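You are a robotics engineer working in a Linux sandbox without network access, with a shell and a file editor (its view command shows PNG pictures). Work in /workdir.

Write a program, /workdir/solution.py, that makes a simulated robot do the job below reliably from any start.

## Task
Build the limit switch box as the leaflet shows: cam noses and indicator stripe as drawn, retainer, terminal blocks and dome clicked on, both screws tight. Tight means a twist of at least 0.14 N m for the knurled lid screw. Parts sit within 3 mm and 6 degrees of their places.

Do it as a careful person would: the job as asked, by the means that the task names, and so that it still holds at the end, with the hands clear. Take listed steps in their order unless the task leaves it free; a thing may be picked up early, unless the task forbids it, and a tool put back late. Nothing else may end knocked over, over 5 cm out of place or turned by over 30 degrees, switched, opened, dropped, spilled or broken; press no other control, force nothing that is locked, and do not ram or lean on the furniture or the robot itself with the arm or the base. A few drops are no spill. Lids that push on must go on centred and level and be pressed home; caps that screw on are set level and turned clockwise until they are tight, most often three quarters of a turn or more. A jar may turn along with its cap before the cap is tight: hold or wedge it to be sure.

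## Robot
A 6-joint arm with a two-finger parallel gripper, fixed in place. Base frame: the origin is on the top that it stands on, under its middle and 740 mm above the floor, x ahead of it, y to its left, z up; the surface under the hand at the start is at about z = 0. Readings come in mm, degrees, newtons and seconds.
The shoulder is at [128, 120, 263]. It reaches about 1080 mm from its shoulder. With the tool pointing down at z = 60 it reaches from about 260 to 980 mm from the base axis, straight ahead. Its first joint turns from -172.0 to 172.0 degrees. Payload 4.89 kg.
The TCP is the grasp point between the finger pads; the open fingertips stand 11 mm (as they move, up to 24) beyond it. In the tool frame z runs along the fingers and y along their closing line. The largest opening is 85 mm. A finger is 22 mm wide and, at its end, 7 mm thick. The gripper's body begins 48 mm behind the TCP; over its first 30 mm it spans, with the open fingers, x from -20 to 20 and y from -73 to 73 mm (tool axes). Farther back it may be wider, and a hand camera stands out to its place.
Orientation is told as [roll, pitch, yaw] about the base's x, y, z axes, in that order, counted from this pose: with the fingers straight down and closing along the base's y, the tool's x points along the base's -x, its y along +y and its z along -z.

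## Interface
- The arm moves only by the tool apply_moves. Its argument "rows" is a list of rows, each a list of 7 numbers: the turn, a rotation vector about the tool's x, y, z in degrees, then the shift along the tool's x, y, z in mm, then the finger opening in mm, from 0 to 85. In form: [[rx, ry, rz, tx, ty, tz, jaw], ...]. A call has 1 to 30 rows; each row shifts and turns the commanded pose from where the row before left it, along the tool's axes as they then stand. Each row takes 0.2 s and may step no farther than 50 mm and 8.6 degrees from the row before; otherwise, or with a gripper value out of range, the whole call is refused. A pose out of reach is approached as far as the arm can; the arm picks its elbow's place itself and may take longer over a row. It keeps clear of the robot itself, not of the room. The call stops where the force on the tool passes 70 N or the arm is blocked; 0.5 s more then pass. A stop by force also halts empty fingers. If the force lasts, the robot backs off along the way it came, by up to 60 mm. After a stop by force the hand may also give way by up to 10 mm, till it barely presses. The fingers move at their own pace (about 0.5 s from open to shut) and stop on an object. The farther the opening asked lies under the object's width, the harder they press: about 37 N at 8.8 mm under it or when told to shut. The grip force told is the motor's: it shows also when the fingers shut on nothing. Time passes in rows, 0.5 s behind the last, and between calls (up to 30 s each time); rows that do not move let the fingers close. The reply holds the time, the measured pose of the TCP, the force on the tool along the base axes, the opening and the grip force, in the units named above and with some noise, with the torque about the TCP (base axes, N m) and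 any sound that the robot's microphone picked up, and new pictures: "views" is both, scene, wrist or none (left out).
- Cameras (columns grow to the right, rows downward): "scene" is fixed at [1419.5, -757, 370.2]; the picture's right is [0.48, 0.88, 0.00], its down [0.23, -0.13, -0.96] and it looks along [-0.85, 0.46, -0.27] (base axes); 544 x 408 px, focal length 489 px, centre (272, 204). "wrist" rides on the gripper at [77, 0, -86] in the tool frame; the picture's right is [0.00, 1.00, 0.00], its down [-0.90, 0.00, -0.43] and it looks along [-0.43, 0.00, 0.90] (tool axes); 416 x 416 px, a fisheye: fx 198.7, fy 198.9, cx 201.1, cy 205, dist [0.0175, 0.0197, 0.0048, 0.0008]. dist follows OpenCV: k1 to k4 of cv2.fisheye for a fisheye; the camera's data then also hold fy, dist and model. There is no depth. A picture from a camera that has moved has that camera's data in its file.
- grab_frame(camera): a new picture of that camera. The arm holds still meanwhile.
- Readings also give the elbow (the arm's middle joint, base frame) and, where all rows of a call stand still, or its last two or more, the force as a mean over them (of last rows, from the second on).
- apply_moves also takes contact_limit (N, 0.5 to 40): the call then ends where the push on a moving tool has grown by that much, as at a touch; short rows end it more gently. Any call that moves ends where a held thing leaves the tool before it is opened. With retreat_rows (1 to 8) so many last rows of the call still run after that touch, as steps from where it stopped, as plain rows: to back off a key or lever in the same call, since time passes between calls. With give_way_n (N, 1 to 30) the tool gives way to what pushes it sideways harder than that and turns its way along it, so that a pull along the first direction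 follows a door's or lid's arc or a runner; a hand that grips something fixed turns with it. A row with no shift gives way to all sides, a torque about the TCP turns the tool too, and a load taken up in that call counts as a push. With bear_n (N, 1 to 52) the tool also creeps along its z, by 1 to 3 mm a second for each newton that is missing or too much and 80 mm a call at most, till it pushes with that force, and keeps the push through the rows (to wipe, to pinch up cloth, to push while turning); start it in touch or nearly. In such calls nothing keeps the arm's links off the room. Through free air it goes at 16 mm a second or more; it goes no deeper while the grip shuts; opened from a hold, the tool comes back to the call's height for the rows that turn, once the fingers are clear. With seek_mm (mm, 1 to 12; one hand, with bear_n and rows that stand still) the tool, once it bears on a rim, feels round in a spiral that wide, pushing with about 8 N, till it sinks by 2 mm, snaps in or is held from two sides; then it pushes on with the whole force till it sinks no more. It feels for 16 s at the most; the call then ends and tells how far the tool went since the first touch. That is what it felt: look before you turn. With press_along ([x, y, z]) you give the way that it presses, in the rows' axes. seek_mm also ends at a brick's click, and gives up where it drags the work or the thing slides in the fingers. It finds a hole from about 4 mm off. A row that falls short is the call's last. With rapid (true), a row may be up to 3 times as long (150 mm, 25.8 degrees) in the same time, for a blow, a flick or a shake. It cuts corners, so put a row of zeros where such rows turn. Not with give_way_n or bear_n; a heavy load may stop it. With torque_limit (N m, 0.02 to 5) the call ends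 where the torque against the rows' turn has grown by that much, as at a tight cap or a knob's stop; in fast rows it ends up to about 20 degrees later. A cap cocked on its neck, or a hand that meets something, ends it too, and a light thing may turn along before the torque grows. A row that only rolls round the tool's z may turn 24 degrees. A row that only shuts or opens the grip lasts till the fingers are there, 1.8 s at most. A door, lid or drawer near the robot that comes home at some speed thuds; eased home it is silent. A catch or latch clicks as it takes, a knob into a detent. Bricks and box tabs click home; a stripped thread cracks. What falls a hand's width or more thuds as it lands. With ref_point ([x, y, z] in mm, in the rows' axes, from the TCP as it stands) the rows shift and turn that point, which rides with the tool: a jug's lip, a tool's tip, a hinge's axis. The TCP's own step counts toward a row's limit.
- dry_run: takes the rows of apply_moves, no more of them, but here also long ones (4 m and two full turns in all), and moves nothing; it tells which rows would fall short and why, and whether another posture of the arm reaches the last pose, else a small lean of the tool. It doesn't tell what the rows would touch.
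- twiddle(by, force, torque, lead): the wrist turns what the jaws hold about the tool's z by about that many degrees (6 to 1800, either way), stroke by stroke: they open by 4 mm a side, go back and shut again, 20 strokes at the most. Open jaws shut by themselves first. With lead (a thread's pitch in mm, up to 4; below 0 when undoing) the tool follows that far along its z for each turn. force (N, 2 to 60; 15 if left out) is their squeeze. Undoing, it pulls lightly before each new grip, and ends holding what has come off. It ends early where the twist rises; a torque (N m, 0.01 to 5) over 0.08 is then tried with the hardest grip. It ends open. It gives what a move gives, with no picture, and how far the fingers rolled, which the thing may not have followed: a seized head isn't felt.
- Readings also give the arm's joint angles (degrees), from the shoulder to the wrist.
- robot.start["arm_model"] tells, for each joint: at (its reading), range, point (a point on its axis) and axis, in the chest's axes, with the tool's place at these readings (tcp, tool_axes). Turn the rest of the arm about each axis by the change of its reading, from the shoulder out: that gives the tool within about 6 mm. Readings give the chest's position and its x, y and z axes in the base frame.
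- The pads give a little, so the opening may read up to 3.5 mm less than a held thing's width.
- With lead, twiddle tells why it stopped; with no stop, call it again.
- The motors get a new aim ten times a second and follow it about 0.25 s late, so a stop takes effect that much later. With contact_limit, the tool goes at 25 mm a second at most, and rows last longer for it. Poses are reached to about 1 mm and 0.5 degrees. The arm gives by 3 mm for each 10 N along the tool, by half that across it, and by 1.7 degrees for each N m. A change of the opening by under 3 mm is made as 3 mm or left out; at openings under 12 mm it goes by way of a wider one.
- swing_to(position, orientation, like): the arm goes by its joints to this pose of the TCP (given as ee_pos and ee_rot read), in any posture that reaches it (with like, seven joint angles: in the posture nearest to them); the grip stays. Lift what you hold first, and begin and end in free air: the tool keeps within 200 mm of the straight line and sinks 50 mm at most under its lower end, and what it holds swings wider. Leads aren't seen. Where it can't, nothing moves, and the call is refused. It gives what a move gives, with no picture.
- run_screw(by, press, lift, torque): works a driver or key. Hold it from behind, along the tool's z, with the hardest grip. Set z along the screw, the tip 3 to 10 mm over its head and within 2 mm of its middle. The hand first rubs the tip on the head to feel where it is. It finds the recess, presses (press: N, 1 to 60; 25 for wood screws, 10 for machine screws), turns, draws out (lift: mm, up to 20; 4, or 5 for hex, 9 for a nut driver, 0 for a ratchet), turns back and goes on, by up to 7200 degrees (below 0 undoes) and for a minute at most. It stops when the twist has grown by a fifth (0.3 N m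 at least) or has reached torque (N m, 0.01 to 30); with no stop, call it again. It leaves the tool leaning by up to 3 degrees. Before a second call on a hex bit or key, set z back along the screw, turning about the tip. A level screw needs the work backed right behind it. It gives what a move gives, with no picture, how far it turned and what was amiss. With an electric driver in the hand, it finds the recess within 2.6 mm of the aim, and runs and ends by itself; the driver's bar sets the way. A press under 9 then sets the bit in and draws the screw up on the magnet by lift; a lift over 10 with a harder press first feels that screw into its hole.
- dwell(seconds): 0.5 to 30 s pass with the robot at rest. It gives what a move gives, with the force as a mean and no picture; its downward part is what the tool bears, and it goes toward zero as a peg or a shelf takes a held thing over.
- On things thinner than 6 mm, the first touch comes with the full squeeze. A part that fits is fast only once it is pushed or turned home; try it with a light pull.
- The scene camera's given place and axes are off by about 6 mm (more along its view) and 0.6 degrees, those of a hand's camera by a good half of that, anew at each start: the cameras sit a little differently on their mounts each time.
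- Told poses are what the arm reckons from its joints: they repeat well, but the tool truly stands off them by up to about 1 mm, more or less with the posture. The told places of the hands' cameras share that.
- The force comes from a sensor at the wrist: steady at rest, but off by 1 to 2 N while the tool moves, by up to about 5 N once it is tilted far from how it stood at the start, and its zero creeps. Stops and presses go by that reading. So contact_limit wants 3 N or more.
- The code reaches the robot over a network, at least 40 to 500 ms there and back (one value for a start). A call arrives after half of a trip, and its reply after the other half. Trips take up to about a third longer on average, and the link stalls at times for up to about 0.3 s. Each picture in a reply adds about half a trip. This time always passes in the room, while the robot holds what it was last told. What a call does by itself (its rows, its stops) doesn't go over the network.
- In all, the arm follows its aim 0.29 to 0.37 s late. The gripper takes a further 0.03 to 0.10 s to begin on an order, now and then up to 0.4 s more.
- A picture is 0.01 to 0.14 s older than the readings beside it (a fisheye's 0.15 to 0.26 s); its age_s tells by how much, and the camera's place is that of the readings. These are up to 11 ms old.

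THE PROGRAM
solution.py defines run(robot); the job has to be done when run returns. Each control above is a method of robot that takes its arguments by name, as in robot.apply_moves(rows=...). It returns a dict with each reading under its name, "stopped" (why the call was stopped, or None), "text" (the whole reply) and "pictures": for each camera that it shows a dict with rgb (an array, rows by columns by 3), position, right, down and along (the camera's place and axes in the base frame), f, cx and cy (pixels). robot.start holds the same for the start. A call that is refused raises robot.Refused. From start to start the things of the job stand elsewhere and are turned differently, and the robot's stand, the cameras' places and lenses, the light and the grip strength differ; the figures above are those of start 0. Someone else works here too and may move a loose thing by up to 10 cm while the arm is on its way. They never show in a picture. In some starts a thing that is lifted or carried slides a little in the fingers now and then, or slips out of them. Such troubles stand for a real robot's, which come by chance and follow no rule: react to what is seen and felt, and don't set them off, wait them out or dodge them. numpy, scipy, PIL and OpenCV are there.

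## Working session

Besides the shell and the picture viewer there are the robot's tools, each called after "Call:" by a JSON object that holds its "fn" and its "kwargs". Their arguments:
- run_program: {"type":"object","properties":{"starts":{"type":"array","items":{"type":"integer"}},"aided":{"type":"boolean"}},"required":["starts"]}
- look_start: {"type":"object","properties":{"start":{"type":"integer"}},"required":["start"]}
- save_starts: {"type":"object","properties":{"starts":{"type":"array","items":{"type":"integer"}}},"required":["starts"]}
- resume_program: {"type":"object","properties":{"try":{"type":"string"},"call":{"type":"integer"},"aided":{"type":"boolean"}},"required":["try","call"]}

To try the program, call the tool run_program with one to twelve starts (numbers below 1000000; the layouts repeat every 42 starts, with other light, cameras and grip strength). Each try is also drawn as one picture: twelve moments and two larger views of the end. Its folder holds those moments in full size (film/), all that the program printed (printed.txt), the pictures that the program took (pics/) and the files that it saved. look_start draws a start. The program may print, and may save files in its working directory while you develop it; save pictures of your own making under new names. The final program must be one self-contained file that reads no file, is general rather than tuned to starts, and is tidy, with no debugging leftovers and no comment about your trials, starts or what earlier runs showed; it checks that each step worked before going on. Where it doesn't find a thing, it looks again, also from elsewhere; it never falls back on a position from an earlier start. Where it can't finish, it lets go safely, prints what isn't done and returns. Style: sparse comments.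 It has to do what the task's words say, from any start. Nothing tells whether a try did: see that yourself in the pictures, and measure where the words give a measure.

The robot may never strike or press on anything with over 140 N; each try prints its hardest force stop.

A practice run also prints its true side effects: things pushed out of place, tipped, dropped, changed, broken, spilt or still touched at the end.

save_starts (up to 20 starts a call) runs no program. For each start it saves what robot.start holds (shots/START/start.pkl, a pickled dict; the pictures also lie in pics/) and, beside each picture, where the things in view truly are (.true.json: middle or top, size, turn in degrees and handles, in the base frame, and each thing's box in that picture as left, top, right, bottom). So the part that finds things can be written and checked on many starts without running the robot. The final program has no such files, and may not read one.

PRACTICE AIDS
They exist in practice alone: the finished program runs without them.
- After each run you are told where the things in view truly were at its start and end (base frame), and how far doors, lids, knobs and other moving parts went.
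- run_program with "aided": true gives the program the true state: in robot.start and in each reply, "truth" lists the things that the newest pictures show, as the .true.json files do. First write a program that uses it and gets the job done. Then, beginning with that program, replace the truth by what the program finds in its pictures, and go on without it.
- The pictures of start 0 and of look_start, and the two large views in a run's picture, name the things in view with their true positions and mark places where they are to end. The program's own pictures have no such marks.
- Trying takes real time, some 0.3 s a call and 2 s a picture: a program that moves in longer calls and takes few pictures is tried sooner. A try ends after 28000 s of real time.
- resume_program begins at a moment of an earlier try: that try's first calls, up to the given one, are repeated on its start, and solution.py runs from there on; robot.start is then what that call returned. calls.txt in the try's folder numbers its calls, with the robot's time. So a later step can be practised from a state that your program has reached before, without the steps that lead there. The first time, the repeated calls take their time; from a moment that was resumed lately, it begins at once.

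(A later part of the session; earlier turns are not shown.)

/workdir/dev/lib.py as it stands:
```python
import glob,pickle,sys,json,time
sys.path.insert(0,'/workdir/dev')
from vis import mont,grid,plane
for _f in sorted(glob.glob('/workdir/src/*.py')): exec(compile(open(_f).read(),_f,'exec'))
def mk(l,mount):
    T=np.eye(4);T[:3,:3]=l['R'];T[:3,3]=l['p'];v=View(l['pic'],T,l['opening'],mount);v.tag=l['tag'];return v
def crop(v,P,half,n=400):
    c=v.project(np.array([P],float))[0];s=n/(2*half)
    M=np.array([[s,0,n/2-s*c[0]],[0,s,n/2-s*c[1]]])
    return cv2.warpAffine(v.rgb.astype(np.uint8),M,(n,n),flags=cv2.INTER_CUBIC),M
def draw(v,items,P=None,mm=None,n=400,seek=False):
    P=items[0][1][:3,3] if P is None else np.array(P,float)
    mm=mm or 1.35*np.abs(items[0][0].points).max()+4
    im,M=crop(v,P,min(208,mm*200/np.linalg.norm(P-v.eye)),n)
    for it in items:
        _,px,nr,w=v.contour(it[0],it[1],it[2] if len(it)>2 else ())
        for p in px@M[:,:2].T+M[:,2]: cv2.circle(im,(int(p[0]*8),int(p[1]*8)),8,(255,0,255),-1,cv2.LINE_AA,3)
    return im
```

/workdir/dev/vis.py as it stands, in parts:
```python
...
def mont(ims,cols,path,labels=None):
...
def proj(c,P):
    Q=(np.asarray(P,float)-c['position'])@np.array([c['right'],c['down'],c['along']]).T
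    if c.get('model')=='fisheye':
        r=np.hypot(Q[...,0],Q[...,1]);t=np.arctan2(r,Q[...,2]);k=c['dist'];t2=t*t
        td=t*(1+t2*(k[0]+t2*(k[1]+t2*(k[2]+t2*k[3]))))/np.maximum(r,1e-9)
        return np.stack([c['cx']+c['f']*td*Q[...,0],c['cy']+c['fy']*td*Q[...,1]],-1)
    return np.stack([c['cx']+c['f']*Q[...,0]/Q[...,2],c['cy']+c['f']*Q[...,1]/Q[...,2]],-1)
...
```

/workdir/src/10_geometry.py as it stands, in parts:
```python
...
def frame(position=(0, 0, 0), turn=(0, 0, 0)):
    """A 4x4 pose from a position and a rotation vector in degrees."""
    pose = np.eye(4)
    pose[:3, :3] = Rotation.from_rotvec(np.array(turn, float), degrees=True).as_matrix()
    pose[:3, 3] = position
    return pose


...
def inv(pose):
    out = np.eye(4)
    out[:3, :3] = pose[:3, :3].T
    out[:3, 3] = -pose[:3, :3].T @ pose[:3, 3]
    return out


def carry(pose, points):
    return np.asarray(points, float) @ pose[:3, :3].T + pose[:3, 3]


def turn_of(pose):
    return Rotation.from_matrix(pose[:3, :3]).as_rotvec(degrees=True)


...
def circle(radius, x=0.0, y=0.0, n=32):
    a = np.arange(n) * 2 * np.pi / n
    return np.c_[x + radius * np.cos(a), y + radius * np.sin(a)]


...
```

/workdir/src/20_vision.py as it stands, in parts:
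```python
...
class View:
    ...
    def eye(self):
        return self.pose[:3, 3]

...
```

View /workdir/start0/pics/000_scene.png

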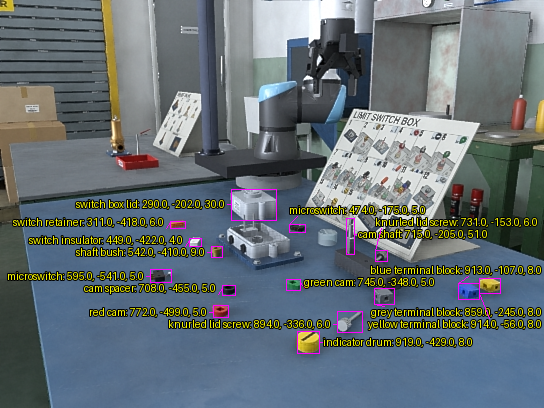

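```bash
cd /workdir; cat dev/vis.py; ls v | head -100; ls shots/6 shots/6/pics; python3 -c "
import json;d=json.load(open('shots/6/pics/000_scene.true.json'));print(type(d));
for x in (d if isinstance(d,list) else d['things']): print(x)"; cat runs/009_start6/printed.txt | cut -c1-220
```

```text
import pickle,numpy as np,cv2
from PIL import Image
def mont(ims,cols,path,labels=None):
    h=max(i.shape[0] for i in ims);w=max(i.shape[1] for i in ims);rows=(len(ims)+cols-1)//cols
    M=np.zeros((rows*h,cols*w,3),np.uint8)
    for k,i in enumerate(ims):
        i=np.ascontiguousarray(i).copy()
        if i.ndim==2: i=np.dstack([i]*3)
        i=np.clip(i,0,255).astype(np.uint8)
        if labels: cv2.putText(i,str(labels[k]),(3,14),0,0.45,(255,255,0),1)
        M[(k//cols)*h:(k//cols)*h+i.shape[0],(k%cols)*w:(k%cols)*w+i.shape[1]]=i
    Image.fromarray(M).save(path,quality=92) if path.endswith('jpg') else Image.fromarray(M).save(path)
def proj(c,P):
    Q=(np.asarray(P,float)-c['position'])@np.array([c['right'],c['down'],c['along']]).T
    if c.get('model')=='fisheye':
        r=np.hypot(Q[...,0],Q[...,1]);t=np.arctan2(r,Q[...,2]);k=c['dist'];t2=t*t
        td=t*(1+t2*(k[0]+t2*(k[1]+t2*(k[2]+t2*k[3]))))/np.maximum(r,1e-9)
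        return np.stack([c['cx']+c['f']*td*Q[...,0],c['cy']+c['fy']*td*Q[...,1]],-1)
    return np.stack([c['cx']+c['f']*Q[...,0]/Q[...,2],c['cy']+c['f']*Q[...,1]/Q[...,2]],-1)
def plane(c,o,ex,ey,w,h,s,interp=cv2.INTER_CUBIC):
    X,Y=np.meshgrid((np.arange(int(w*s))+.5)/s-w/2,(np.arange(int(h*s))+.5)/s-h/2)
    P=np.array(o)+X[...,None]*np.array(ex)+Y[...,None]*np.array(ey)
    m=proj(c,P).astype(np.float32)
    return cv2.remap(c['rgb'],m[...,0],m[...,1],interp)
def look(c,P,w,n):
    P=np.array(P,float);d=P-c['position'];d/=np.linalg.norm(d);ex=np.cross(c['down'],d);ex/=np.linalg.norm(ex);ey=np.cross(d,ex)
    return plane(c,P,ex,-ey if False else ey,w,w,n/w)
def grid(im,w,h,s,step=10,col=(255,60,60)):
    im=im.copy();o=im.copy()
    for v in np.arange(-(w//2//step)*step,w/2,step):
        x=int(round((v+w/2)*s-.5));cv2.line(o,(x,0),(x,im.shape[0]),col,1);cv2.putText(im,str(int(v)),(x+1,im.shape[0]-3),0,.35,(255,255,0),1)
    for v in np.arange(-(h//2//step)*step,h/2,step):
        y=int(round((h/2-v)*s-.5));cv2.line(o,(0,y),(im.shape[1],y),col,1);cv2.putText(im,str(int(v)),(1,y-1),0,.35,(255,255,0),1)
    return cv2.addWeighted(im,.72,o,.28,0)
a.jpg
a.png
b.jpg
b.png
shots/6:
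pics
start.pkl

shots/6/pics:
000_scene.json
000_scene.png
000_scene.true.json
000_wrist.json
000_wrist.png
000_wrist.true.json
<class 'dict'>
{'name': 'shaft bush', 'centre': [868.0, -92.0, 9.0], 'size': [21.0, 21.0, 18.0], 'yaw': 165.0, 'tilt': 0, 'foot_top_z': [0.0, 18.0], 'box': [267, 182, 275, 190]}
{'name': 'cam shaft', 'centre': [715.0, -205.0, 51.0], 'size': [10.0, 10.0, 93.0], 'yaw': 0.0, 'tilt': 0, 'foot_top_z': [4.0, 97.0], 'box': [275, 171, 281, 201]}
{'name': 'red cam', 'centre': [705.0, -422.0, 5.0], 'size': [28.0, 23.0, 9.0], 'yaw': -99.0, 'tilt': 0, 'foot_top_z': [0.0, 9.0], 'box': [357, 223, 370, 231]}
{'name': 'cam spacer', 'centre': [641.0, -145.0, 5.0], 'size': [21.0, 21.0, 9.0], 'yaw': 9.0, 'tilt': 0, 'foot_top_z': [0.0, 9.0], 'box': [235, 211, 245, 218]}
{'name': 'green cam', 'centre': [728.0, -369.0, 5.0], 'size': [23.0, 28.0, 9.0], 'yaw': -161.0, 'tilt': 0, 'foot_top_z': [0.0, 9.0], 'box': [338, 216, 351, 223]}
{'name': 'microswitch', 'centre': [98.0, -365.0, 5.0], 'size': [38.0, 34.0, 10.0], 'yaw': -173.0, 'tilt': 0, 'foot_top_z': [0.0, 10.0], 'box': [119, 357, 150, 380]}
{'name': 'microswitch', 'centre': [324.0, -511.0, 5.0], 'size': [38.0, 34.0, 10.0], 'yaw': 128.0, 'tilt': 0, 'foot_top_z': [0.0, 10.0], 'box': [310, 308, 337, 327]}
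{'name': 'switch insulator', 'centre': [636.0, -542.0, 4.0], 'size': [18.0, 34.0, 8.0], 'yaw': 41.0, 'tilt': 0, 'foot_top_z': [0.0, 8.0], 'box': [400, 245, 420, 253]}
{'name': 'switch box lid', 'centre': [343.0, -321.0, 30.0], 'size': [159.0, 88.0, 59.0], 'yaw': -25.0, 'tilt': 0, 'foot_top_z': [0.0, 59.0], 'box': [177, 244, 269, 306]}
{'name': 'indicator drum', 'centre': [915.0, -131.0, 8.0], 'size': [30.0, 30.0, 16.0], 'yaw': 1.0, 'tilt': 0, 'foot_top_z': [0.0, 16.0], 'box': [287, 180, 298, 188]}
{'name': 'switch retainer', 'centre': [187.0, -265.0, 6.0], 'size': [14.0, 34.0, 11.0], 'yaw': 36.0, 'tilt': 0, 'foot_top_z': [0.0, 11.0], 'box': [116, 309, 141, 321]}
{'name': 'grey terminal block', 'centre': [782.0, -406.0, 8.0], 'size': [24.0, 15.0, 22.0], 'yaw': 6.0, 'tilt': 90, 'foot_top_z': [0.0, 15.0], 'box': [363, 209, 376, 219]}
{'name': 'blue terminal block', 'centre': [685.0, -307.0, 8.0], 'size': [24.0, 15.0, 22.0], 'yaw': 110.0, 'tilt': 90, 'foot_top_z': [0.0, 15.0], 'box': [306, 214, 317, 220]}
{'name': 'yellow terminal block', 'centre': [932.0, -302.0, 8.0], 'size': [24.0, 15.0, 22.0], 'yaw': -114.0, 'tilt': 90, 'foot_top_z': [0.0, 15.0], 'box': [347, 187, 359, 196]}
{'name': 'knurled lid screw', 'centre': [827.0, -260.0, 6.0], 'size': [17.0, 17.0, 67.0], 'yaw': 3.0, 'tilt': 84, 'foot_top_z': [-6.0, 19.0], 'box': [312, 197, 326, 206]}
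{'name': 'knurled lid screw', 'centre': [579.0, -153.0, 6.0], 'size': [17.0, 17.0, 67.0], 'yaw': -50.0, 'tilt': 84, 'foot_top_z': [-6.0, 19.0], 'box': [211, 217, 242, 226]}
see bush [ 8.6745e+02 -9.2200e+01 -4.7000e-01] 2.7 0.68
at grasp       t=9.2 p=[867.7, -91.9, 35.5] r=[0.0, 0.1, 0.0] F=[0.0, -0.1, 0.3] T=[0.0, -0.01, 0.02] o=34.0 g=0.0 
closed         t=10.7 p=[867.7, -91.8, 35.7] r=[0.0, 0.0, 0.0] F=[0.1, -0.0, 0.6] T=[-0.01, 0.0, 0.03] o=22.1 g=40.2 
  held0 [ 0.25 -0.4  35.7 ] 0.0
lifted         t=12.2 p=[867.5, -92.7, 70.6] r=[0.0, 0.1, 0.0] F=[-0.3, -0.2, 0.0] T=[0.03, -0.01, 0.01] o=22.1 g=39.2 
  held  [ 0.92  0.43 35.7 ] -0.3 0.64  free [ 0.25  0.44 35.61] [ 0.  -2.9 -0.2]
  held  [-0.34  0.48 35.69] -0.2 0.48  free [ 0.2   0.5  34.89] [0.  0.2 0.1]
hover          t=17.4 p=[549.6, -320.2, 67.6] r=[0.0, 0.1, 0.0] F=[0.2, -0.3, 0.4] T=[0.06, -0.02, 0.0] o=21.2 g=39.5 
  err [ 0.43  0.03 14.91] [-0.    0.08  0.13]
down 5.2       t=19.2 p=[550.1, -320.8, 57.9] r=[0.0, 0.1, 0.0] F=[0.4, -0.3, -0.2] T=[-0.04, -0.05, 0.01] o=21.2 g=39.5 stopped in row 6: touch
down 5.1       t=20.4 p=[550.0, -320.7, 57.8] r=[-0.1, -0.2, 0.0] F=[0.2, -0.1, 0.6] T=[-0.08, -0.02, 0.02] o=21.2 g=40.0 stopped in row 3: touch
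down 3.5       t=21.9 p=[549.9, -320.7, 56.2] r=[-0.2, -0.2, 0.0] F=[0.2, -0.3, 0.8] T=[0.0, -0.04, 0.05] o=21.2 g=39.8 stopped in row 3: touch
down 3.5       t=23.3 p=[549.9, -320.7, 56.2] r=[-0.2, -0.2, 0.0] F=[0.2, -0.3, 0.8] T=[-0.06, -0.03, 0.02] o=21.2 g=39.7 stopped in row 3: touch
down 3.5       t=24.6 p=[549.8, -320.6, 56.2] r=[-0.3, -0.5, 0.0] F=[1.9, -0.1, 13.6] T=[-0.01, -0.04, 0.03] o=21.2 g=40.3 
bear -0.3      t=27.2 p=[549.8, -320.5, 52.4] r=[-0.3, -0.4, 0.0] F=[-0.7, 0.7, 17.4] T=[0.06, -0.06, -0.01] o=21.2 g=39.9 
open           t=29.2 p=[549.8, -320.5, 52.4] r=[-0.3, -0.4, 0.0] F=[-0.6, -0.2, 0.4] T=[0.03, -0.1, 0.01] o=27.3 g=0.0 
closed         t=35.3 p=[713.1, -204.5, 100.5] r=[0.0, 0.0, 0.0] F=[-0.3, 0.1, 0.3] T=[-0.04, -0.06, 0.01] o=8.8 g=39.9 
lifted         t=37.7 p=[713.7, -204.5, 150.5] r=[0.0, 0.0, 0.0] F=[-0.3, -0.3, -0.9] T=[0.03, -0.03, 0.0] o=8.8 g=40.0 
  held  [-0.68  0.43 96.5 ] -1.2 0.47  free [-2.71  0.52 96.87] [ 0.  -1.3 -0.9]
  held  [-0.76  0.13 96.51] 1.4 0.41  free [-2.37 -0.1  97.78] [ 0.  -0.4  0.4]
hover          t=50.6 p=[549.4, -319.8, 134.8] r=[0.0, 0.0, 1.2] F=[-0.2, -0.4, -0.4] T=[0.02, -0.01, 0.0] o=8.8 g=39.8 
  err [ 0.63  0.17 27.29] [-0.04 -0.01 -0.24]
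down 3.2       t=53.4 p=[549.5, -320.2, 110.7] r=[0.0, 0.0, 1.2] F=[-0.4, -0.4, -0.6] T=[0.02, -0.01, 0.01] o=8.8 g=39.7 stopped in row 11: touch
down -0.1      t=54.6 p=[549.3, -320.2, 107.4] r=[-0.1, -0.1, 1.2] F=[-1.0, -1.2, 7.8] T=[-0.01, -0.08, -0.01] o=8.8 g=39.5 
bear -0.1      t=57.3 p=[549.2, -320.1, 107.4] r=[-0.2, -0.2, 1.2] F=[-1.2, -0.9, 9.5] T=[0.02, -0.08, -0.02] o=8.8 g=39.8 
open           t=59.3 p=[549.2, -320.0, 107.4] r=[-0.2, -0.2, 1.2] F=[-0.5, -0.1, 0.6] T=[0.0, -0.08, -0.01] o=14.7 g=0.1 
see red [ 703.91 -424.16   -0.92] 81.4 0.85
at grasp       t=69.9 p=[704.0, -424.2, 24.4] r=[0.0, 0.0, -98.3] F=[-0.4, -0.2, 0.1] T=[0.02, -0.1, -0.01] o=34.9 g=0.1 
closed         t=71.5 p=[704.0, -424.2, 24.5] r=[0.0, 0.0, -98.3] F=[-0.5, -0.2, 0.6] T=[0.0, -0.06, 0.01] o=22.9 g=40.1 
  held0 [ 0.03 -0.1  24.5 ] -179.7
lifted         t=73.0 p=[704.0, -424.0, 59.4] r=[0.0, 0.0, -98.3] F=[-0.4, -0.2, -0.1] T=[0.04, -0.04, -0.01] o=22.9 g=40.2 
  held  [ 0.18 -0.65 24.53] -180.0 0.54  free [-2.35 -0.94 27.94] [ 0.  -3.5 -0.1]
  held  [ 0.34  0.16 24.54] -178.3 0.5  free [-0.94  0.19 27.2 ] [ 0.   1.1 -0.2]
hover          t=78.8 p=[550.0, -319.5, 132.6] r=[-0.2, -0.1, 1.7] F=[-0.5, -0.4, -0.0] T=[0.09, -0.1, 0.01] o=22.9 g=40.2 
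  err [ 0.16  0.4  73.06] [-0.2  -0.1  -0.02]
down 1.1       t=84.8 p=[550.3, -320.0, 60.6] r=[-0.2, -0.1, 1.7] F=[-0.8, -0.1, 0.8] T=[0.04, -0.1, 0.02] o=22.9 g=40.2 stopped in row 26: touch
bear 1.1       t=87.4 p=[550.4, -320.2, 60.6] r=[-0.1, -0.1, 1.7] F=[-2.4, 1.2, 7.8] T=[0.1, -0.04, 0.02] o=22.9 g=39.5 
open           t=89.4 p=[550.4, -320.1, 60.5] r=[-0.2, -0.1, 1.7] F=[-0.8, -0.2, 0.3] T=[-0.01, -0.09, 0.03] o=28.3 g=0.1 
see spacer [ 6.4118e+02 -1.4484e+02 -4.8000e-01] 0.9 0.52
at grasp       t=102.2 p=[641.2, -144.6, 25.4] r=[-0.1, 0.0, 0.3] F=[-0.2, -0.2, 0.2] T=[0.01, -0.04, 0.01] o=33.6 g=0.2 
closed         t=103.7 p=[641.2, -144.6, 25.5] r=[0.0, 0.0, 0.3] F=[-0.2, -0.2, 0.4] T=[0.02, -0.04, 0.01] o=22.1 g=39.8 
  held0 [ 2.00e-02 -2.40e-01  2.55e+01] 0.3
lifted         t=105.2 p=[640.4, -144.2, 60.2] r=[0.0, 0.0, 0.3] F=[-0.6, 0.0, -0.4] T=[0.02, -0.06, -0.02] o=22.1 g=39.6 
  held  [ 0.06  0.17 25.49] 0.4 0.63  free [ 0.2   0.19 25.08] [-0.  -1.4 -0. ]
  held  [ 0.4   0.68 25.48] 0.7 0.54  free [ 0.92  0.77 24.42] [ 0.  -2.2  0.3]
hover          t=109.5 p=[550.2, -321.1, 132.8] r=[-0.1, 0.0, 0.8] F=[-0.6, 0.0, 0.2] T=[-0.02, -0.11, 0.0] o=22.1 g=39.7 
  err [ 0.29 -0.68 63.32] [-0.1  -0.01  0.11]
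down 1.0       t=114.9 p=[550.4, -320.3, 70.5] r=[0.0, 0.0, 0.8] F=[-0.2, 0.1, 0.8] T=[-0.02, -0.04, 0.02] o=22.1 g=39.9 stopped in row 23: touch
bear 0.9       t=117.5 p=[550.7, -320.6, 70.4] r=[-0.1, 0.0, 0.8] F=[-1.7, 1.2, 7.7] T=[0.03, -0.01, 0.02] o=22.1 g=40.1 
open           t=119.3 p=[550.7, -320.5, 70.4] r=[0.0, 0.0, 0.8] F=[-0.3, -0.1, 0.2] T=[-0.02, -0.03, 0.02] o=28.8 g=0.1 
see green [ 728.19 -371.17   -0.75] 109.4 0.79
at grasp       t=130.5 p=[728.4, -370.9, 25.3] r=[0.1, -0.2, -70.4] F=[-0.5, -0.0, -0.0] T=[0.01, -0.09, 0.03] o=34.9 g=0.1 
closed         t=131.9 p=[728.4, -370.9, 25.4] r=[0.1, -0.2, -70.4] F=[-0.5, 0.1, 0.4] T=[-0.02, -0.05, 0.02] o=22.9 g=39.9 
  held0 [-0.1  -0.33 25.4 ] -179.8
lifted         t=133.5 p=[728.4, -371.4, 59.8] r=[0.1, -0.2, -70.4] F=[-0.4, 0.0, -0.0] T=[0.0, -0.03, 0.03] o=22.9 g=39.7 
  held  [ 2.000e-02 -6.700e-01  2.542e+01] -179.3 0.56  free [-1.63 -0.82 28.53] [0.  0.3 0. ]
  held  [-1.09  0.47 25.44] 179.6 0.47  free [-3.14  0.51 28.15] [0.  1.2 1.2]
hover          t=140.8 p=[549.4, -321.8, 132.7] r=[-0.1, -0.3, 90.0] F=[-0.7, -0.3, 0.2] T=[0.03, -0.1, 0.0] o=22.9 g=39.7 
  err [-0.6  -0.86 54.26] [ 0.09 -0.2   0.37]
down 0.8       t=145.6 p=[549.6, -321.1, 79.2] r=[-0.1, -0.3, 90.0] F=[-0.5, -0.8, 1.5] T=[0.08, -0.1, 0.0] o=22.9 g=39.5 stopped in row 20: touch
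bear 0.7       t=148.2 p=[550.0, -321.4, 79.1] r=[-0.1, -0.3, 90.0] F=[-1.4, 0.4, 7.2] T=[0.08, -0.07, 0.0] o=22.9 g=40.2 
open           t=150.2 p=[549.9, -321.3, 79.2] r=[-0.1, -0.3, 90.0] F=[-0.6, -0.3, 0.6] T=[0.06, -0.11, 0.0] o=28.3 g=0.1 
```

```bash
cd /workdir; python3 -c "
import pickle
L=pickle.load(open('runs/009_start6/log.pkl','rb'))
for l in L: print(l['tag'],l['p'],l.get('opening'),l.get('t'))
"; sed -n 18,42p runs/009_start6/calls.txt | cut -c1-200; tail -3 runs/009_start6/calls.txt| cut -c1-200; cat dev/parts0.py; python3 -c "
import pickle
s=pickle.load(open('shots/6/start.pkl','rb'));print(s['arm_model']);print({k:v for k,v in s.items() if k not in('pictures','arm_model','text')})"
```

```text
bush [919.3 -92.6  38.5] 85.3 4.8
bush_closed [867.7 -91.8  35.7] 22.1 10.7
bush_lifted [867.5 -92.7  70.6] 22.1 12.2
bush_hover [ 550.7 -320.5   70. ] 21.2 16.0
bush_seated [ 549.8 -320.5   52.4] 21.2 27.2
bush_after [ 548.4 -319.8   81.5] 27.3 30.8
shaft_pre [ 713.2 -204.4  100.5] 24.4 33.8
shaft_closed [ 713.1 -204.5  100.5] 8.8 35.3
shaft_lifted [ 713.7 -204.5  150.5] 8.8 37.7
scene [  60.5 -619.7  268.4] None None
shaft_hover [ 549.1 -319.7  136.3] 8.8 49.2
shaft_seated [ 549.2 -320.1  107.4] 8.8 57.3
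shaft_after [ 548.5 -318.8  154. ] 14.7 61.1
red [ 704.  -473.6   37. ] 14.7 65.5
red_closed [ 704.  -424.2   24.5] 22.9 71.5
red_lifted [ 704.  -424.    59.4] 22.9 73.0
red_hover [ 549.8 -319.5  133.6] 22.9 77.4
red_seated [ 550.4 -320.2   60.6] 22.9 87.4
red_after [ 549.9 -319.4  152.2] 28.3 91.7
spacer [640.1 -93.5  37.8] 28.3 96.0
spacer_closed [ 641.2 -144.6   25.5] 22.1 103.7
spacer_lifted [ 640.4 -144.2   60.2] 22.1 105.2
spacer_hover [ 549.9 -320.2  134.9] 22.1 108.2
spacer_seated [ 550.7 -320.6   70.4] 22.1 117.5
spacer_after [ 550.3 -320.1  153.4] 28.8 121.5
green [ 727.4 -420.4   37.2] 28.8 125.9
green_closed [ 728.4 -370.9   25.4] 22.9 131.9
green_lifted [ 728.4 -371.4   59.8] 22.9 133.5
green_hover [ 548.6 -320.2  134.7] 22.9 139.4
green_seated [ 550.  -321.4   79.1] 22.9 148.2
green_after [ 549.8 -321.   152.3] 28.3 152.2
18 27.3 s grab_frame
19 29.2 s apply_moves
20 30.8 s apply_moves
21 30.9 s grab_frame
22 33.8 s apply_moves
23 33.8 s grab_frame
24 35.3 s apply_moves
25 35.4 s grab_frame
26 37.7 s apply_moves
27 37.7 s grab_frame
28 41.2 s apply_moves
29 44.7 s apply_moves
30 44.8 s grab_frame
31 49.2 s apply_moves
32 49.3 s grab_frame
33 50.6 s apply_moves
34 53.4 s apply_moves
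35 54.6 s apply_moves
36 57.3 s apply_moves
37 57.4 s grab_frame
38 59.3 s apply_moves
39 61.1 s apply_moves
40 61.2 s grab_frame
41 65.5 s apply_moves
42 65.5 s grab_frame
89 150.2 s apply_moves
90 152.2 s apply_moves
91 152.3 s grab_frame
from measure import *
def bush(R=10.5,r=7.5,zf=10,h=18,hr=4.8): return Shape(1).prism(circle(R),zf,h).prism(circle(r),0,zf,rims=(1,0)).ring(circle(hr),h,hole=True)
def cam(R=11.5,nx=13.5,nr=3,h=9,sq=11.5): return Shape(1).prism(hull(circle(R),circle(nr,nx,n=16)),0,h).ring(rect(sq,sq),h,hole=True)
def switch(W=18,L=34,h=10,hy=11,hx=0,hr=2.3,rx=18,ry=4,rr=2.6,z0=2.5,z1=7.5,px=-15,py=9,pt=.8,pz0=3,pz1=7):
    s=Shape(1).prism(rect(W,L,2),0,h).prism(circle(rr,rx,ry,16),z0,z1)
    for k in (1,-1): s.ring(circle(hr,hx,k*hy),h,hole=True)
    for k in (1,0,-1): s.prism(rect(-px-9,pt,x=(px-9)/2,y=k*py),pz0,pz1,weight=.3)
    return s
def insul(W=18,L=34,h=8,hy=11,hr=2.3,c=2):
    s=Shape(1).prism(rect(W,L,c),0,h)
    for k in (1,-1): s.ring(circle(hr,0,k*hy),h,hole=True)
    return s
def drum(R=15,h=16,sl=28,sw=4.5): return Shape(1).prism(circle(R),0,h).ring(rect(sl,sw),h,hole=True)
def screw(R=8.5,r=3,zh=52,h=67,zt=13,rt=2.8): return Shape(1).prism(circle(R),zh,h).prism(circle(r,n=16),zt,zh,rims=(0,0)).prism(circle(rt,n=16),0,zt,rims=(1,0))
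def lid(L=130,W=88,c=10,h=45,lr=7.5,zl=45,hr=3.3,R1=21,z1=52,R2=15,z2=59,hc=4.5):
    s=Shape(2).prism(rect(L,W,c),0,h).prism(circle(R1),h,z1,rims=(0,1)).prism(circle(R2),z1,z2,rims=(0,1)).ring(circle(hc),z2,hole=True)
    for k in (1,-1): s.prism(hull(circle(lr,k*72),rect(1,2*lr,x=k*64)),0,zl).ring(circle(hr,k*72),zl,hole=True)
    return s
def stand(L=150,W=36,x=50,h=35,c=5,hx=50,hr=3.3,a=10,z1=57,r=4.5,z2=86,b=6.5,z3=97):
    s=Shape(1.5).prism(rect(L,W,c,x=x),0,h).ring(circle(hr,hx),h,hole=True).ring(circle(hr,2*hx),h,hole=True)
    s.prism(rect(a,a),h+3,z1,rims=(0,1)).prism(circle(r),z1,z2,rims=(0,1)).prism(rect(b,b),z2,z3,rims=(0,1))
    return s
def dome(R=20.5,h=26,r=18): return Shape(1).prism(circle(R),0,h).ring(circle(r),h,hole=True)
def block(L=24,W=15,h=22,zg=7,sq=6):
    s=Shape(1).prism(rect(L,W,.8),0,h).ring(rect(sq,sq),0,-1,hole=True)
    s.ring(rect(L+.1,W+.1),zg)
    return s
{'at': [-30.14, -3.44, 0.0, 108.84, 105.43, 90.0, -30.16], 'range': [[-170.0, 170.0], [-95.0, 112.0], [0.0, 0.0], [2.0, 164.0], [-66.0, 273.0], [-170.0, 170.0], [-175.0, 175.0]], 'point': [[60.0, 0.0, 0.0], [129.3, 119.3, 0.0], [129.3, 119.3, 0.0], [41.4, 18.9, 424.3], [368.3, -170.9, 320.2], [432.0, -61.0, 320.2], [518.6, -111.3, 220.3]], 'axis': [[0.0, 0.0, 1.0], [0.5021, 0.8648, 0.0], [0.0, 0.0, 0.0], [0.5021, 0.8648, 0.0], [-0.5021, -0.8648, 0.0], [-0.8648, 0.5021, -0.0006], [0.0005, -0.0003, -1.0]], 'slides': [False, False, False, False, False, False, False], 'tcp': [518.6, -111.3, 78.2], 'tool_axes': [[-1.0, -0.0004, -0.0005], [-0.0004, 1.0, -0.0003], [0.0005, -0.0003, -1.0]]}
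{'stopped': None, 'time_s': 0.0, 'ee_pos': [518.6, -111.3, 341.4], 'ee_rot': [0.0, 0.0, 0.0], 'contact_force': [0.0, 0.0, 0.0], 'torque': [0.0, 0.0, 0.0], 'opening': 85.3, 'grasp_force': 0.2, 'joint angles': [-30.1, -3.4, 0.0, 108.8, 105.4, 90.0, -30.2], 'elbow': [41.1, 19.0, 687.1], 'chest position': [0.0, 0.0, 263.1], 'chest axes': [[1.0, 0.0, 0.0], [0.0, 1.0, 0.0], [0.0, 0.0, 1.0]]}
```

```bash
cd /workdir; cat > dev/truth.py <<'E'
import json,numpy as np,glob,os
def truth(s):
    out=[]
    for c in ('scene','wrist'):
        for t in json.load(open(f'/workdir/shots/{s}/pics/000_{c}.true.json'))['things']:
            if not any(o['name']==t['name'] and o.get('centre')==t.get('centre') for o in out): out.append(t)
    return out
E
python3 -c "
import sys;sys.path.insert(0,'dev')
from truth import *
print(json.load(open('shots/6/pics/000_scene.true.json')).keys())
import collections
C=collections.Counter()
for s in range(42):
    T=truth(s);C.update(t['name'] for t in T)
    far=[(t['name'].replace(' terminal','').replace('knurled lid ',''),int(np.hypot(t['centre'][0]-60,t['centre'][1]))) for t in T]
    print(s,len(T),[f for f in far if f[1]>915 or f[1]<290])
print(C)
"
```

```text
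dict_keys(['time_s', 'things'])
0 16 [('indicator drum', 960)]
1 16 []
2 16 [('blue block', 931), ('yellow block', 963)]
3 16 []
4 16 [('red cam', 957)]
5 16 [('screw', 974)]
6 16 [('yellow block', 922)]
7 16 [('red cam', 959)]
8 16 [('switch box lid', 287), ('grey block', 922)]
9 16 []
10 16 [('cam spacer', 921)]
11 16 []
12 16 [('green cam', 916), ('microswitch', 280), ('grey block', 1044)]
13 16 [('switch retainer', 223), ('yellow block', 955)]
14 16 [('red cam', 936)]
15 16 []
16 16 [('microswitch', 162), ('screw', 987), ('screw', 961)]
17 16 [('green cam', 920), ('screw', 920)]
18 16 [('switch box lid', 265), ('indicator drum', 917), ('screw', 922)]
19 16 [('green cam', 968)]
20 16 [('screw', 952)]
21 16 [('switch retainer', 166)]
22 16 []
23 16 []
24 16 [('red cam', 961)]
25 16 [('switch insulator', 251), ('switch box lid', 263)]
26 16 []
27 16 [('grey block', 1012), ('yellow block', 929)]
28 16 [('switch box lid', 285), ('yellow block', 943)]
29 16 []
30 16 [('grey block', 931)]
31 16 [('screw', 945)]
32 16 [('red cam', 965), ('blue block', 921)]
33 16 []
34 16 [('green cam', 928), ('screw', 961)]
35 16 [('switch box lid', 268), ('screw', 932)]
36 16 [('green cam', 937)]
37 16 [('cam spacer', 924), ('green cam', 952), ('yellow block', 940)]
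38 16 [('switch insulator', 158)]
39 16 [('microswitch', 265), ('indicator drum', 965), ('yellow block', 1009), ('screw', 968)]
40 16 [('shaft bush', 924), ('cam spacer', 950), ('indicator drum', 928), ('grey block', 1039)]
41 16 [('indicator drum', 996), ('screw', 932)]
Counter({'microswitch': 84, 'knurled lid screw': 84, 'shaft bush': 42, 'cam shaft': 42, 'cam spacer': 42, 'green cam': 42, 'switch box lid': 42, 'indicator drum': 42, 'switch retainer': 42, 'grey terminal block': 42, 'blue terminal block': 42, 'yellow terminal block': 42, 'red cam': 41, 'switch insulator': 41, 'clear dome': 2})
```

```bash
cd /workdir; python3 -c "
import sys;sys.path.insert(0,'dev')
from lib import *
L=pickle.load(open('runs/009_start6/log.pkl','rb'))
M=frame([4.25,4.0,2.7],[-.15,-.15,.14]);ims=[];lab=[]
for l in L:
    if l['tag'].split('_')[-1] in('closed','lifted','hover','seated') and l['tag'].split('_')[0] in ('bush','red','green'):
        v=mk(l,M);ims.append(crop(v,carry(v.tool,[0,0,18]),45,360)[0]);lab.append(l['tag'])
mont(ims,4,'v/a.jpg',lab)
"
```

```text
(no output)
```

View /workdir/v/a.jpg

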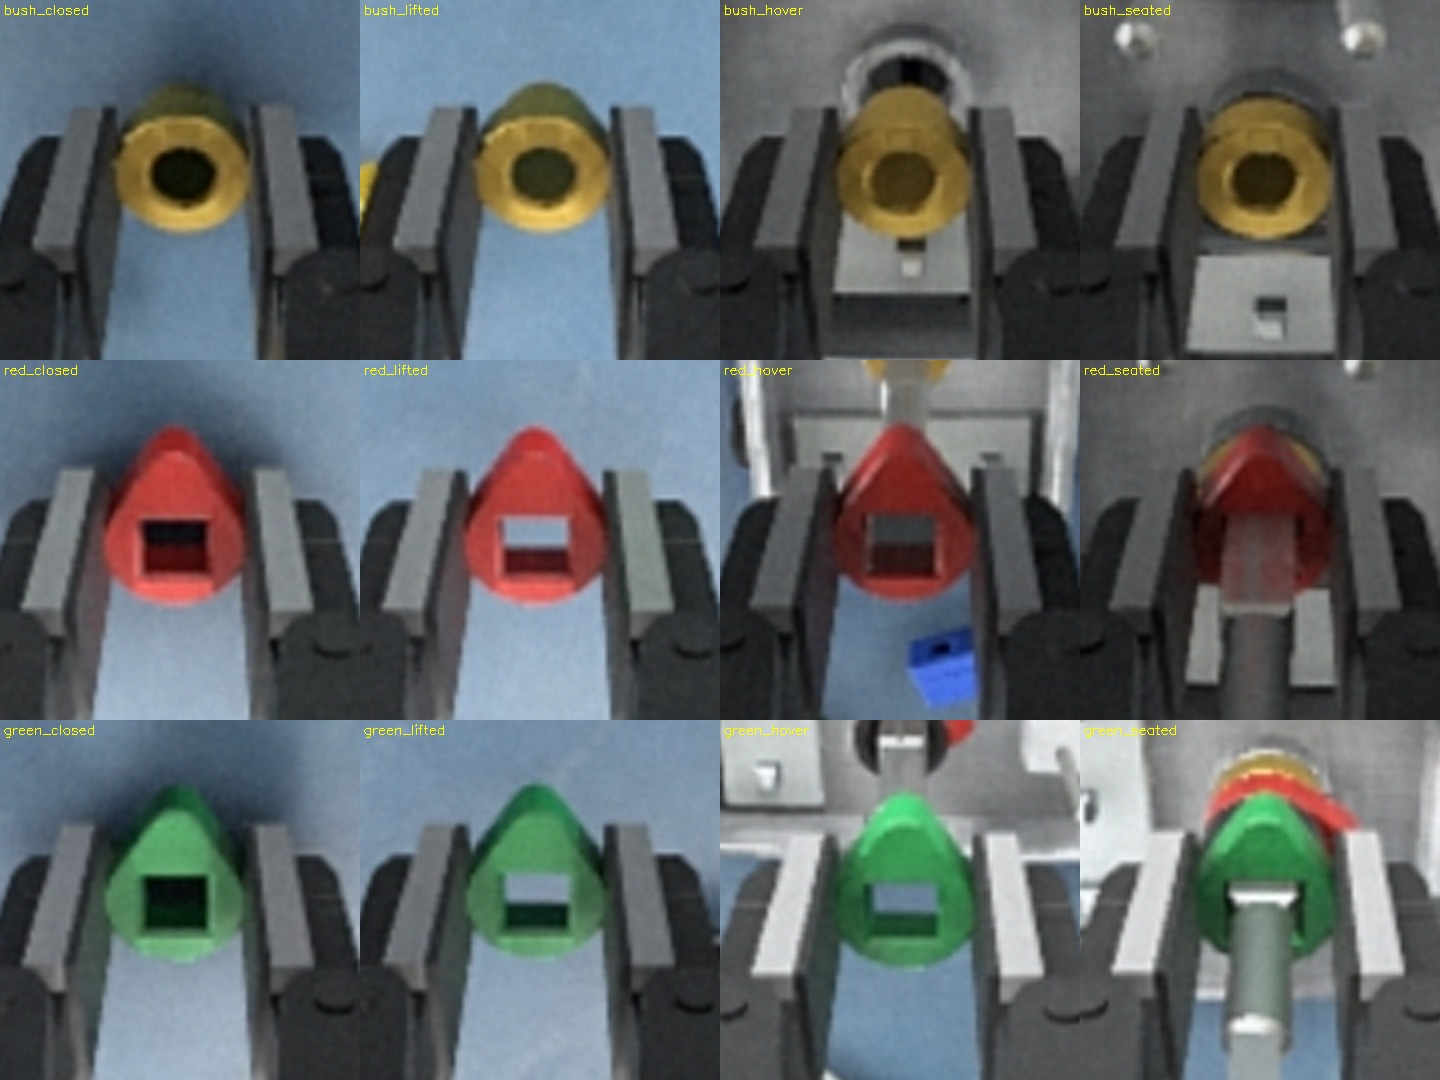

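```bash
cd /workdir; python3 -c "
import sys;sys.path.insert(0,'dev')
from lib import *
np.set_printoptions(suppress=True,precision=2)
L=pickle.load(open('runs/009_start6/log.pkl','rb'))
for l in L:
    if 'R' in l:
        v=mk(l,np.eye(4));X=inv(v.tool)@v.told;print(l['tag'].ljust(15),X[:3,3],turn_of(X),l['pic'].get('age_s'))
print({k:v for k,v in L[0]['pic'].items() if k!='rgb'})
for s in (0,1,2,3):
    d=pickle.load(open(f'shots/{s}/start.pkl','rb'));print(d['ee_pos'],{k:v for k,v in d['pictures']['wrist'].items() if k in('position','right','down','along')})
"; cat runs/009_start6/pics/$(ls runs/009_start6/pics | grep json | head -1)
```

```text
bush            [ 77.5   0.5 -85.6] [-20.05 -20.01  88.31] 0.172
bush_closed     [ 77.6   0.3 -85.6] [-19.99 -19.92  88.34] 0.182
bush_lifted     [ 77.65   0.3  -85.26] [-20.09 -20.    88.3 ] 0.187
bush_hover      [ 77.55   0.4  -85.26] [-20.06 -20.    88.31] 0.163
bush_seated     [ 77.71   0.55 -85.45] [-20.04 -20.02  88.28] 0.165
bush_after      [ 77.5    0.25 -85.67] [-20.   -19.94  88.3 ] 0.171
shaft_pre       [ 77.6   0.5 -85.6] [-20.02 -19.98  88.35] 0.162
shaft_closed    [ 77.5   0.6 -85.7] [-20.02 -19.98  88.35] 0.177
shaft_lifted    [ 77.7   0.8 -85.5] [-20.03 -19.97  88.36] 0.158
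shaft_hover     [ 77.52   0.41 -85.6 ] [-20.06 -19.98  88.36] 0.182
shaft_seated    [ 77.7    0.53 -85.57] [-20.02 -19.94  88.36] 0.167
shaft_after     [ 77.61   0.23 -85.67] [-20.   -19.95  88.36] 0.163
red             [ 77.4   -0.83 -85.77] [-19.97 -20.01  88.35] 0.176
red_closed      [ 77.17  -0.95 -85.8 ] [-20.02 -19.93  88.36] 0.186
red_lifted      [ 77.09  -0.84 -85.7 ] [-20.02 -19.96  88.34] 0.168
red_hover       [ 77.75   0.47 -85.54] [-20.06 -20.02  88.37] 0.176
red_seated      [ 77.57   0.46 -85.54] [-20.03 -20.04  88.36] 0.186
red_after       [ 77.56   0.41 -85.44] [-20.04 -19.99  88.36] 0.158
spacer          [ 76.3    0.88 -85.67] [-19.97 -20.01  88.32] 0.17
spacer_closed   [ 77.7    0.61 -85.3 ] [-20.04 -20.05  88.29] 0.179
spacer_lifted   [ 77.4    0.31 -85.6 ] [-20.   -20.04  88.3 ] 0.161
spacer_hover    [ 77.7    0.56 -85.6 ] [-20.08 -19.96  88.3 ] 0.171
spacer_seated   [ 77.7    0.54 -85.7 ] [-20.08 -19.99  88.3 ] 0.158
spacer_after    [ 77.9    0.34 -85.6 ] [-20.08 -19.96  88.28] 0.187
green           [ 77.61  -0.89 -85.7 ] [-20.   -19.89  88.36] 0.166
green_closed    [ 77.66  -0.86 -85.47] [-19.98 -19.9   88.31] 0.177
green_lifted    [ 77.72  -0.73 -85.17] [-19.99 -19.91  88.31] 0.182
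green_hover     [ 76.25   0.79 -85.6 ] [-20.   -20.01  88.37] 0.189
green_seated    [ 76.35   0.95 -85.5 ] [-19.9  -19.98  88.36] 0.156
green_after     [ 76.25   0.65 -85.6 ] [-20.02 -19.99  88.37] 0.162
{'position': array([841.8, -92.1, 124.1]), 'right': array([-0.,  1.,  0.]), 'down': array([0.9 , 0.  , 0.43]), 'along': array([ 0.43,  0.  , -0.9 ]), 'f': 198.7, 'cx': 201.1, 'cy': 205.0, 'fy': 198.9, 'dist': array([0.02, 0.02, 0.  , 0.  ]), 'model': 'fisheye', 'age_s': 0.172}
[494.5, -91.6, 320.2] {'position': array([418.9, -91.4, 405.5]), 'right': array([ 0.,  1., -0.]), 'down': array([0.9 , 0.  , 0.43]), 'along': array([ 0.43, -0.  , -0.9 ])}
[619.6, 87.1, 352.8] {'position': array([543. ,  86.2, 438.4]), 'right': array([-0.,  1., -0.]), 'down': array([0.9 , 0.  , 0.43]), 'along': array([ 0.43, -0.  , -0.9 ])}
[620.7, 168.0, 353.0] {'position': array([544.4, 168.8, 438.2]), 'right': array([ 0.,  1., -0.]), 'down': array([ 0.9 , -0.  ,  0.43]), 'along': array([ 0.43, -0.  , -0.9 ])}
[393.5, -333.8, 269.3] {'position': array([ 317.4, -333.6,  355. ]), 'right': array([0., 1., 0.]), 'down': array([ 0.9 , -0.  ,  0.43]), 'along': array([ 0.43, -0.  , -0.9 ])}
{"position": [-270.1, -793.7, 384.6], "right": [0.5244, -0.8515, 0.0], "down": [-0.2621, -0.1614, -0.9514], "along": [0.8101, 0.499, -0.3078], "f": 507.9, "cx": 272.0, "cy": 204.0, "age_s": 0.054}
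```

```bash
cd /workdir; python3 -c "
import sys;sys.path.insert(0,'dev')
from lib import *
from truth import truth
ims=[];lab=[]
for s in (16,21,38,25,13,6):
    d=pickle.load(open(f'shots/{s}/start.pkl','rb'));c=d['pictures']['scene'];im=c['rgb'].copy()
    from vis import proj
    for t in truth(s):
        if np.hypot(t['centre'][0]-60,t['centre'][1])<290:
            p=proj(c,t['centre']);cv2.circle(im,(int(p[0]),int(p[1])),14,(255,0,255),1);print(s,t['name'],t['centre'],t['yaw'])
    ims.append(im);lab.append(f'{s} {c[\"position\"]}')
mont(ims,3,'v/a.png',lab)
"
```

```text
16 microswitch [213.0, -54.0, 5.0] 176.0
21 switch retainer [186.0, -109.0, 6.0] 17.0
38 switch insulator [190.0, -91.0, 4.0] -161.0
25 switch insulator [275.0, 130.0, 4.0] -122.0
25 switch box lid [318.0, -54.0, 30.0] -38.0
13 switch retainer [283.0, 0.0, 6.0] -52.0
```

View /workdir/v/a.png

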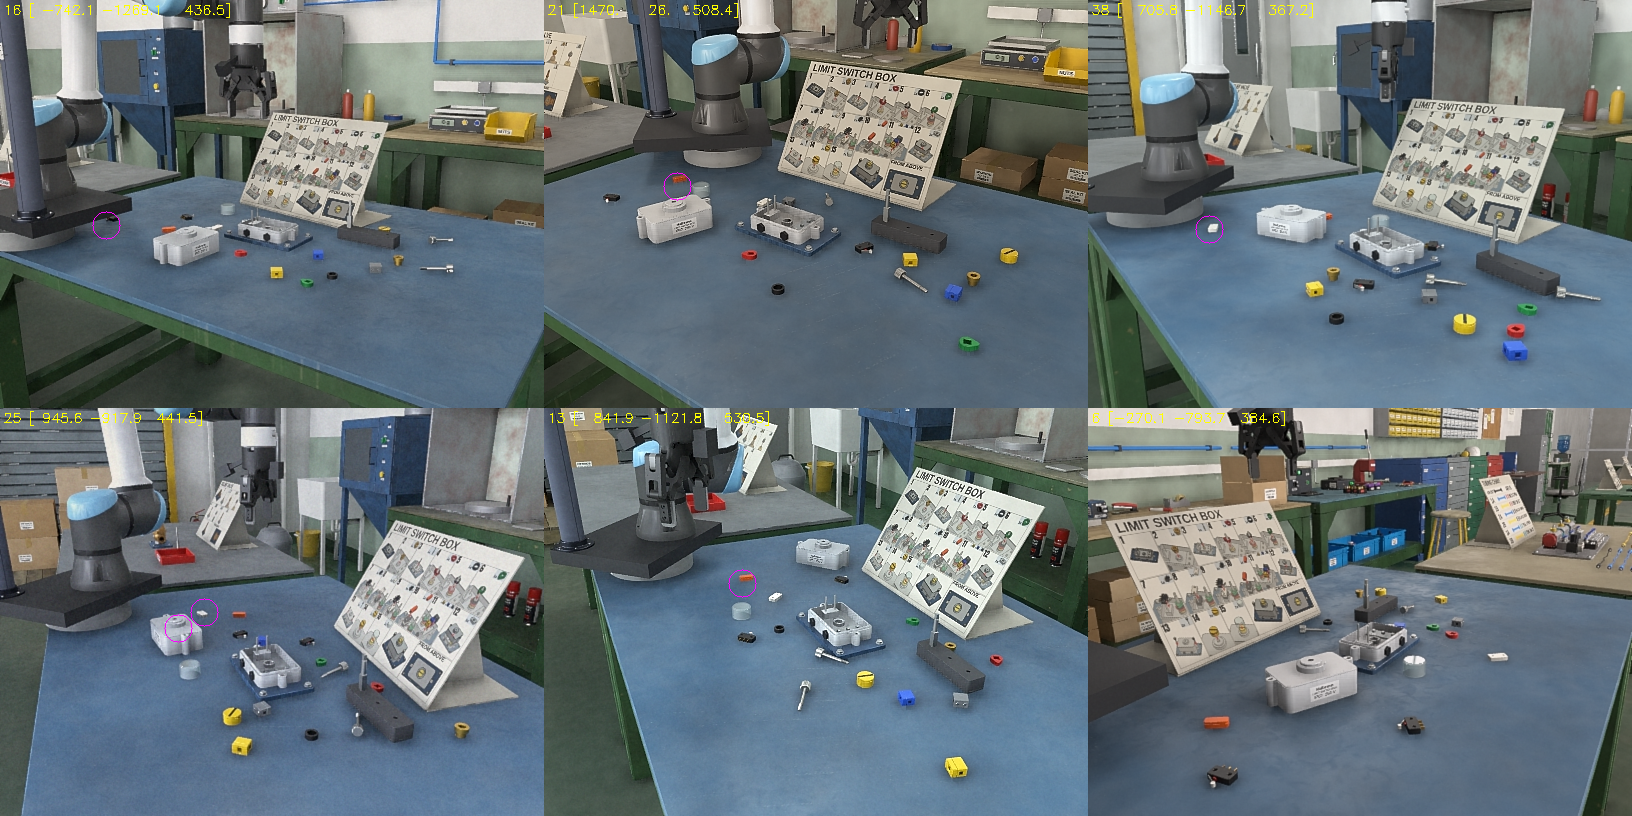

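```bash
cd /workdir; cat > dev/plate.py <<'E'
import sys;sys.path.insert(0,'dev')
from lib import *
from vis import proj
x0,x1,w,z0,z1=map(float,sys.argv[1:6])
ims=[]
for s in (16,21,38,25,13,0):
    d=pickle.load(open(f'shots/{s}/start.pkl','rb'));c=d['pictures']['scene']
    m=proj(c,[30,0,90]);S=3.0;n=540
    M=np.array([[S,0,n/2-S*m[0]],[0,S,n/2-S*m[1]]]);im=cv2.warpAffine(c['rgb'],M,(n,n),flags=cv2.INTER_CUBIC)
    im=(255*(im/255.)**.65).astype(np.uint8)
    P=np.array([[x,y,z] for x in(x0,x1) for y in(-w,w) for z in(z0,z1)]);q=proj(c,P)@M[:,:2].T+M[:,2]
    for i in range(8):
        for j in range(i):
            if (P[i]!=P[j]).sum()==1: cv2.line(im,tuple(q[i].astype(int)),tuple(q[j].astype(int)),(255,0,255),1)
    ims.append(im)
mont(ims,3,'v/a.jpg')
E
python3 dev/plate.py -180 150 120 70 100
```

```text
(no output)
```

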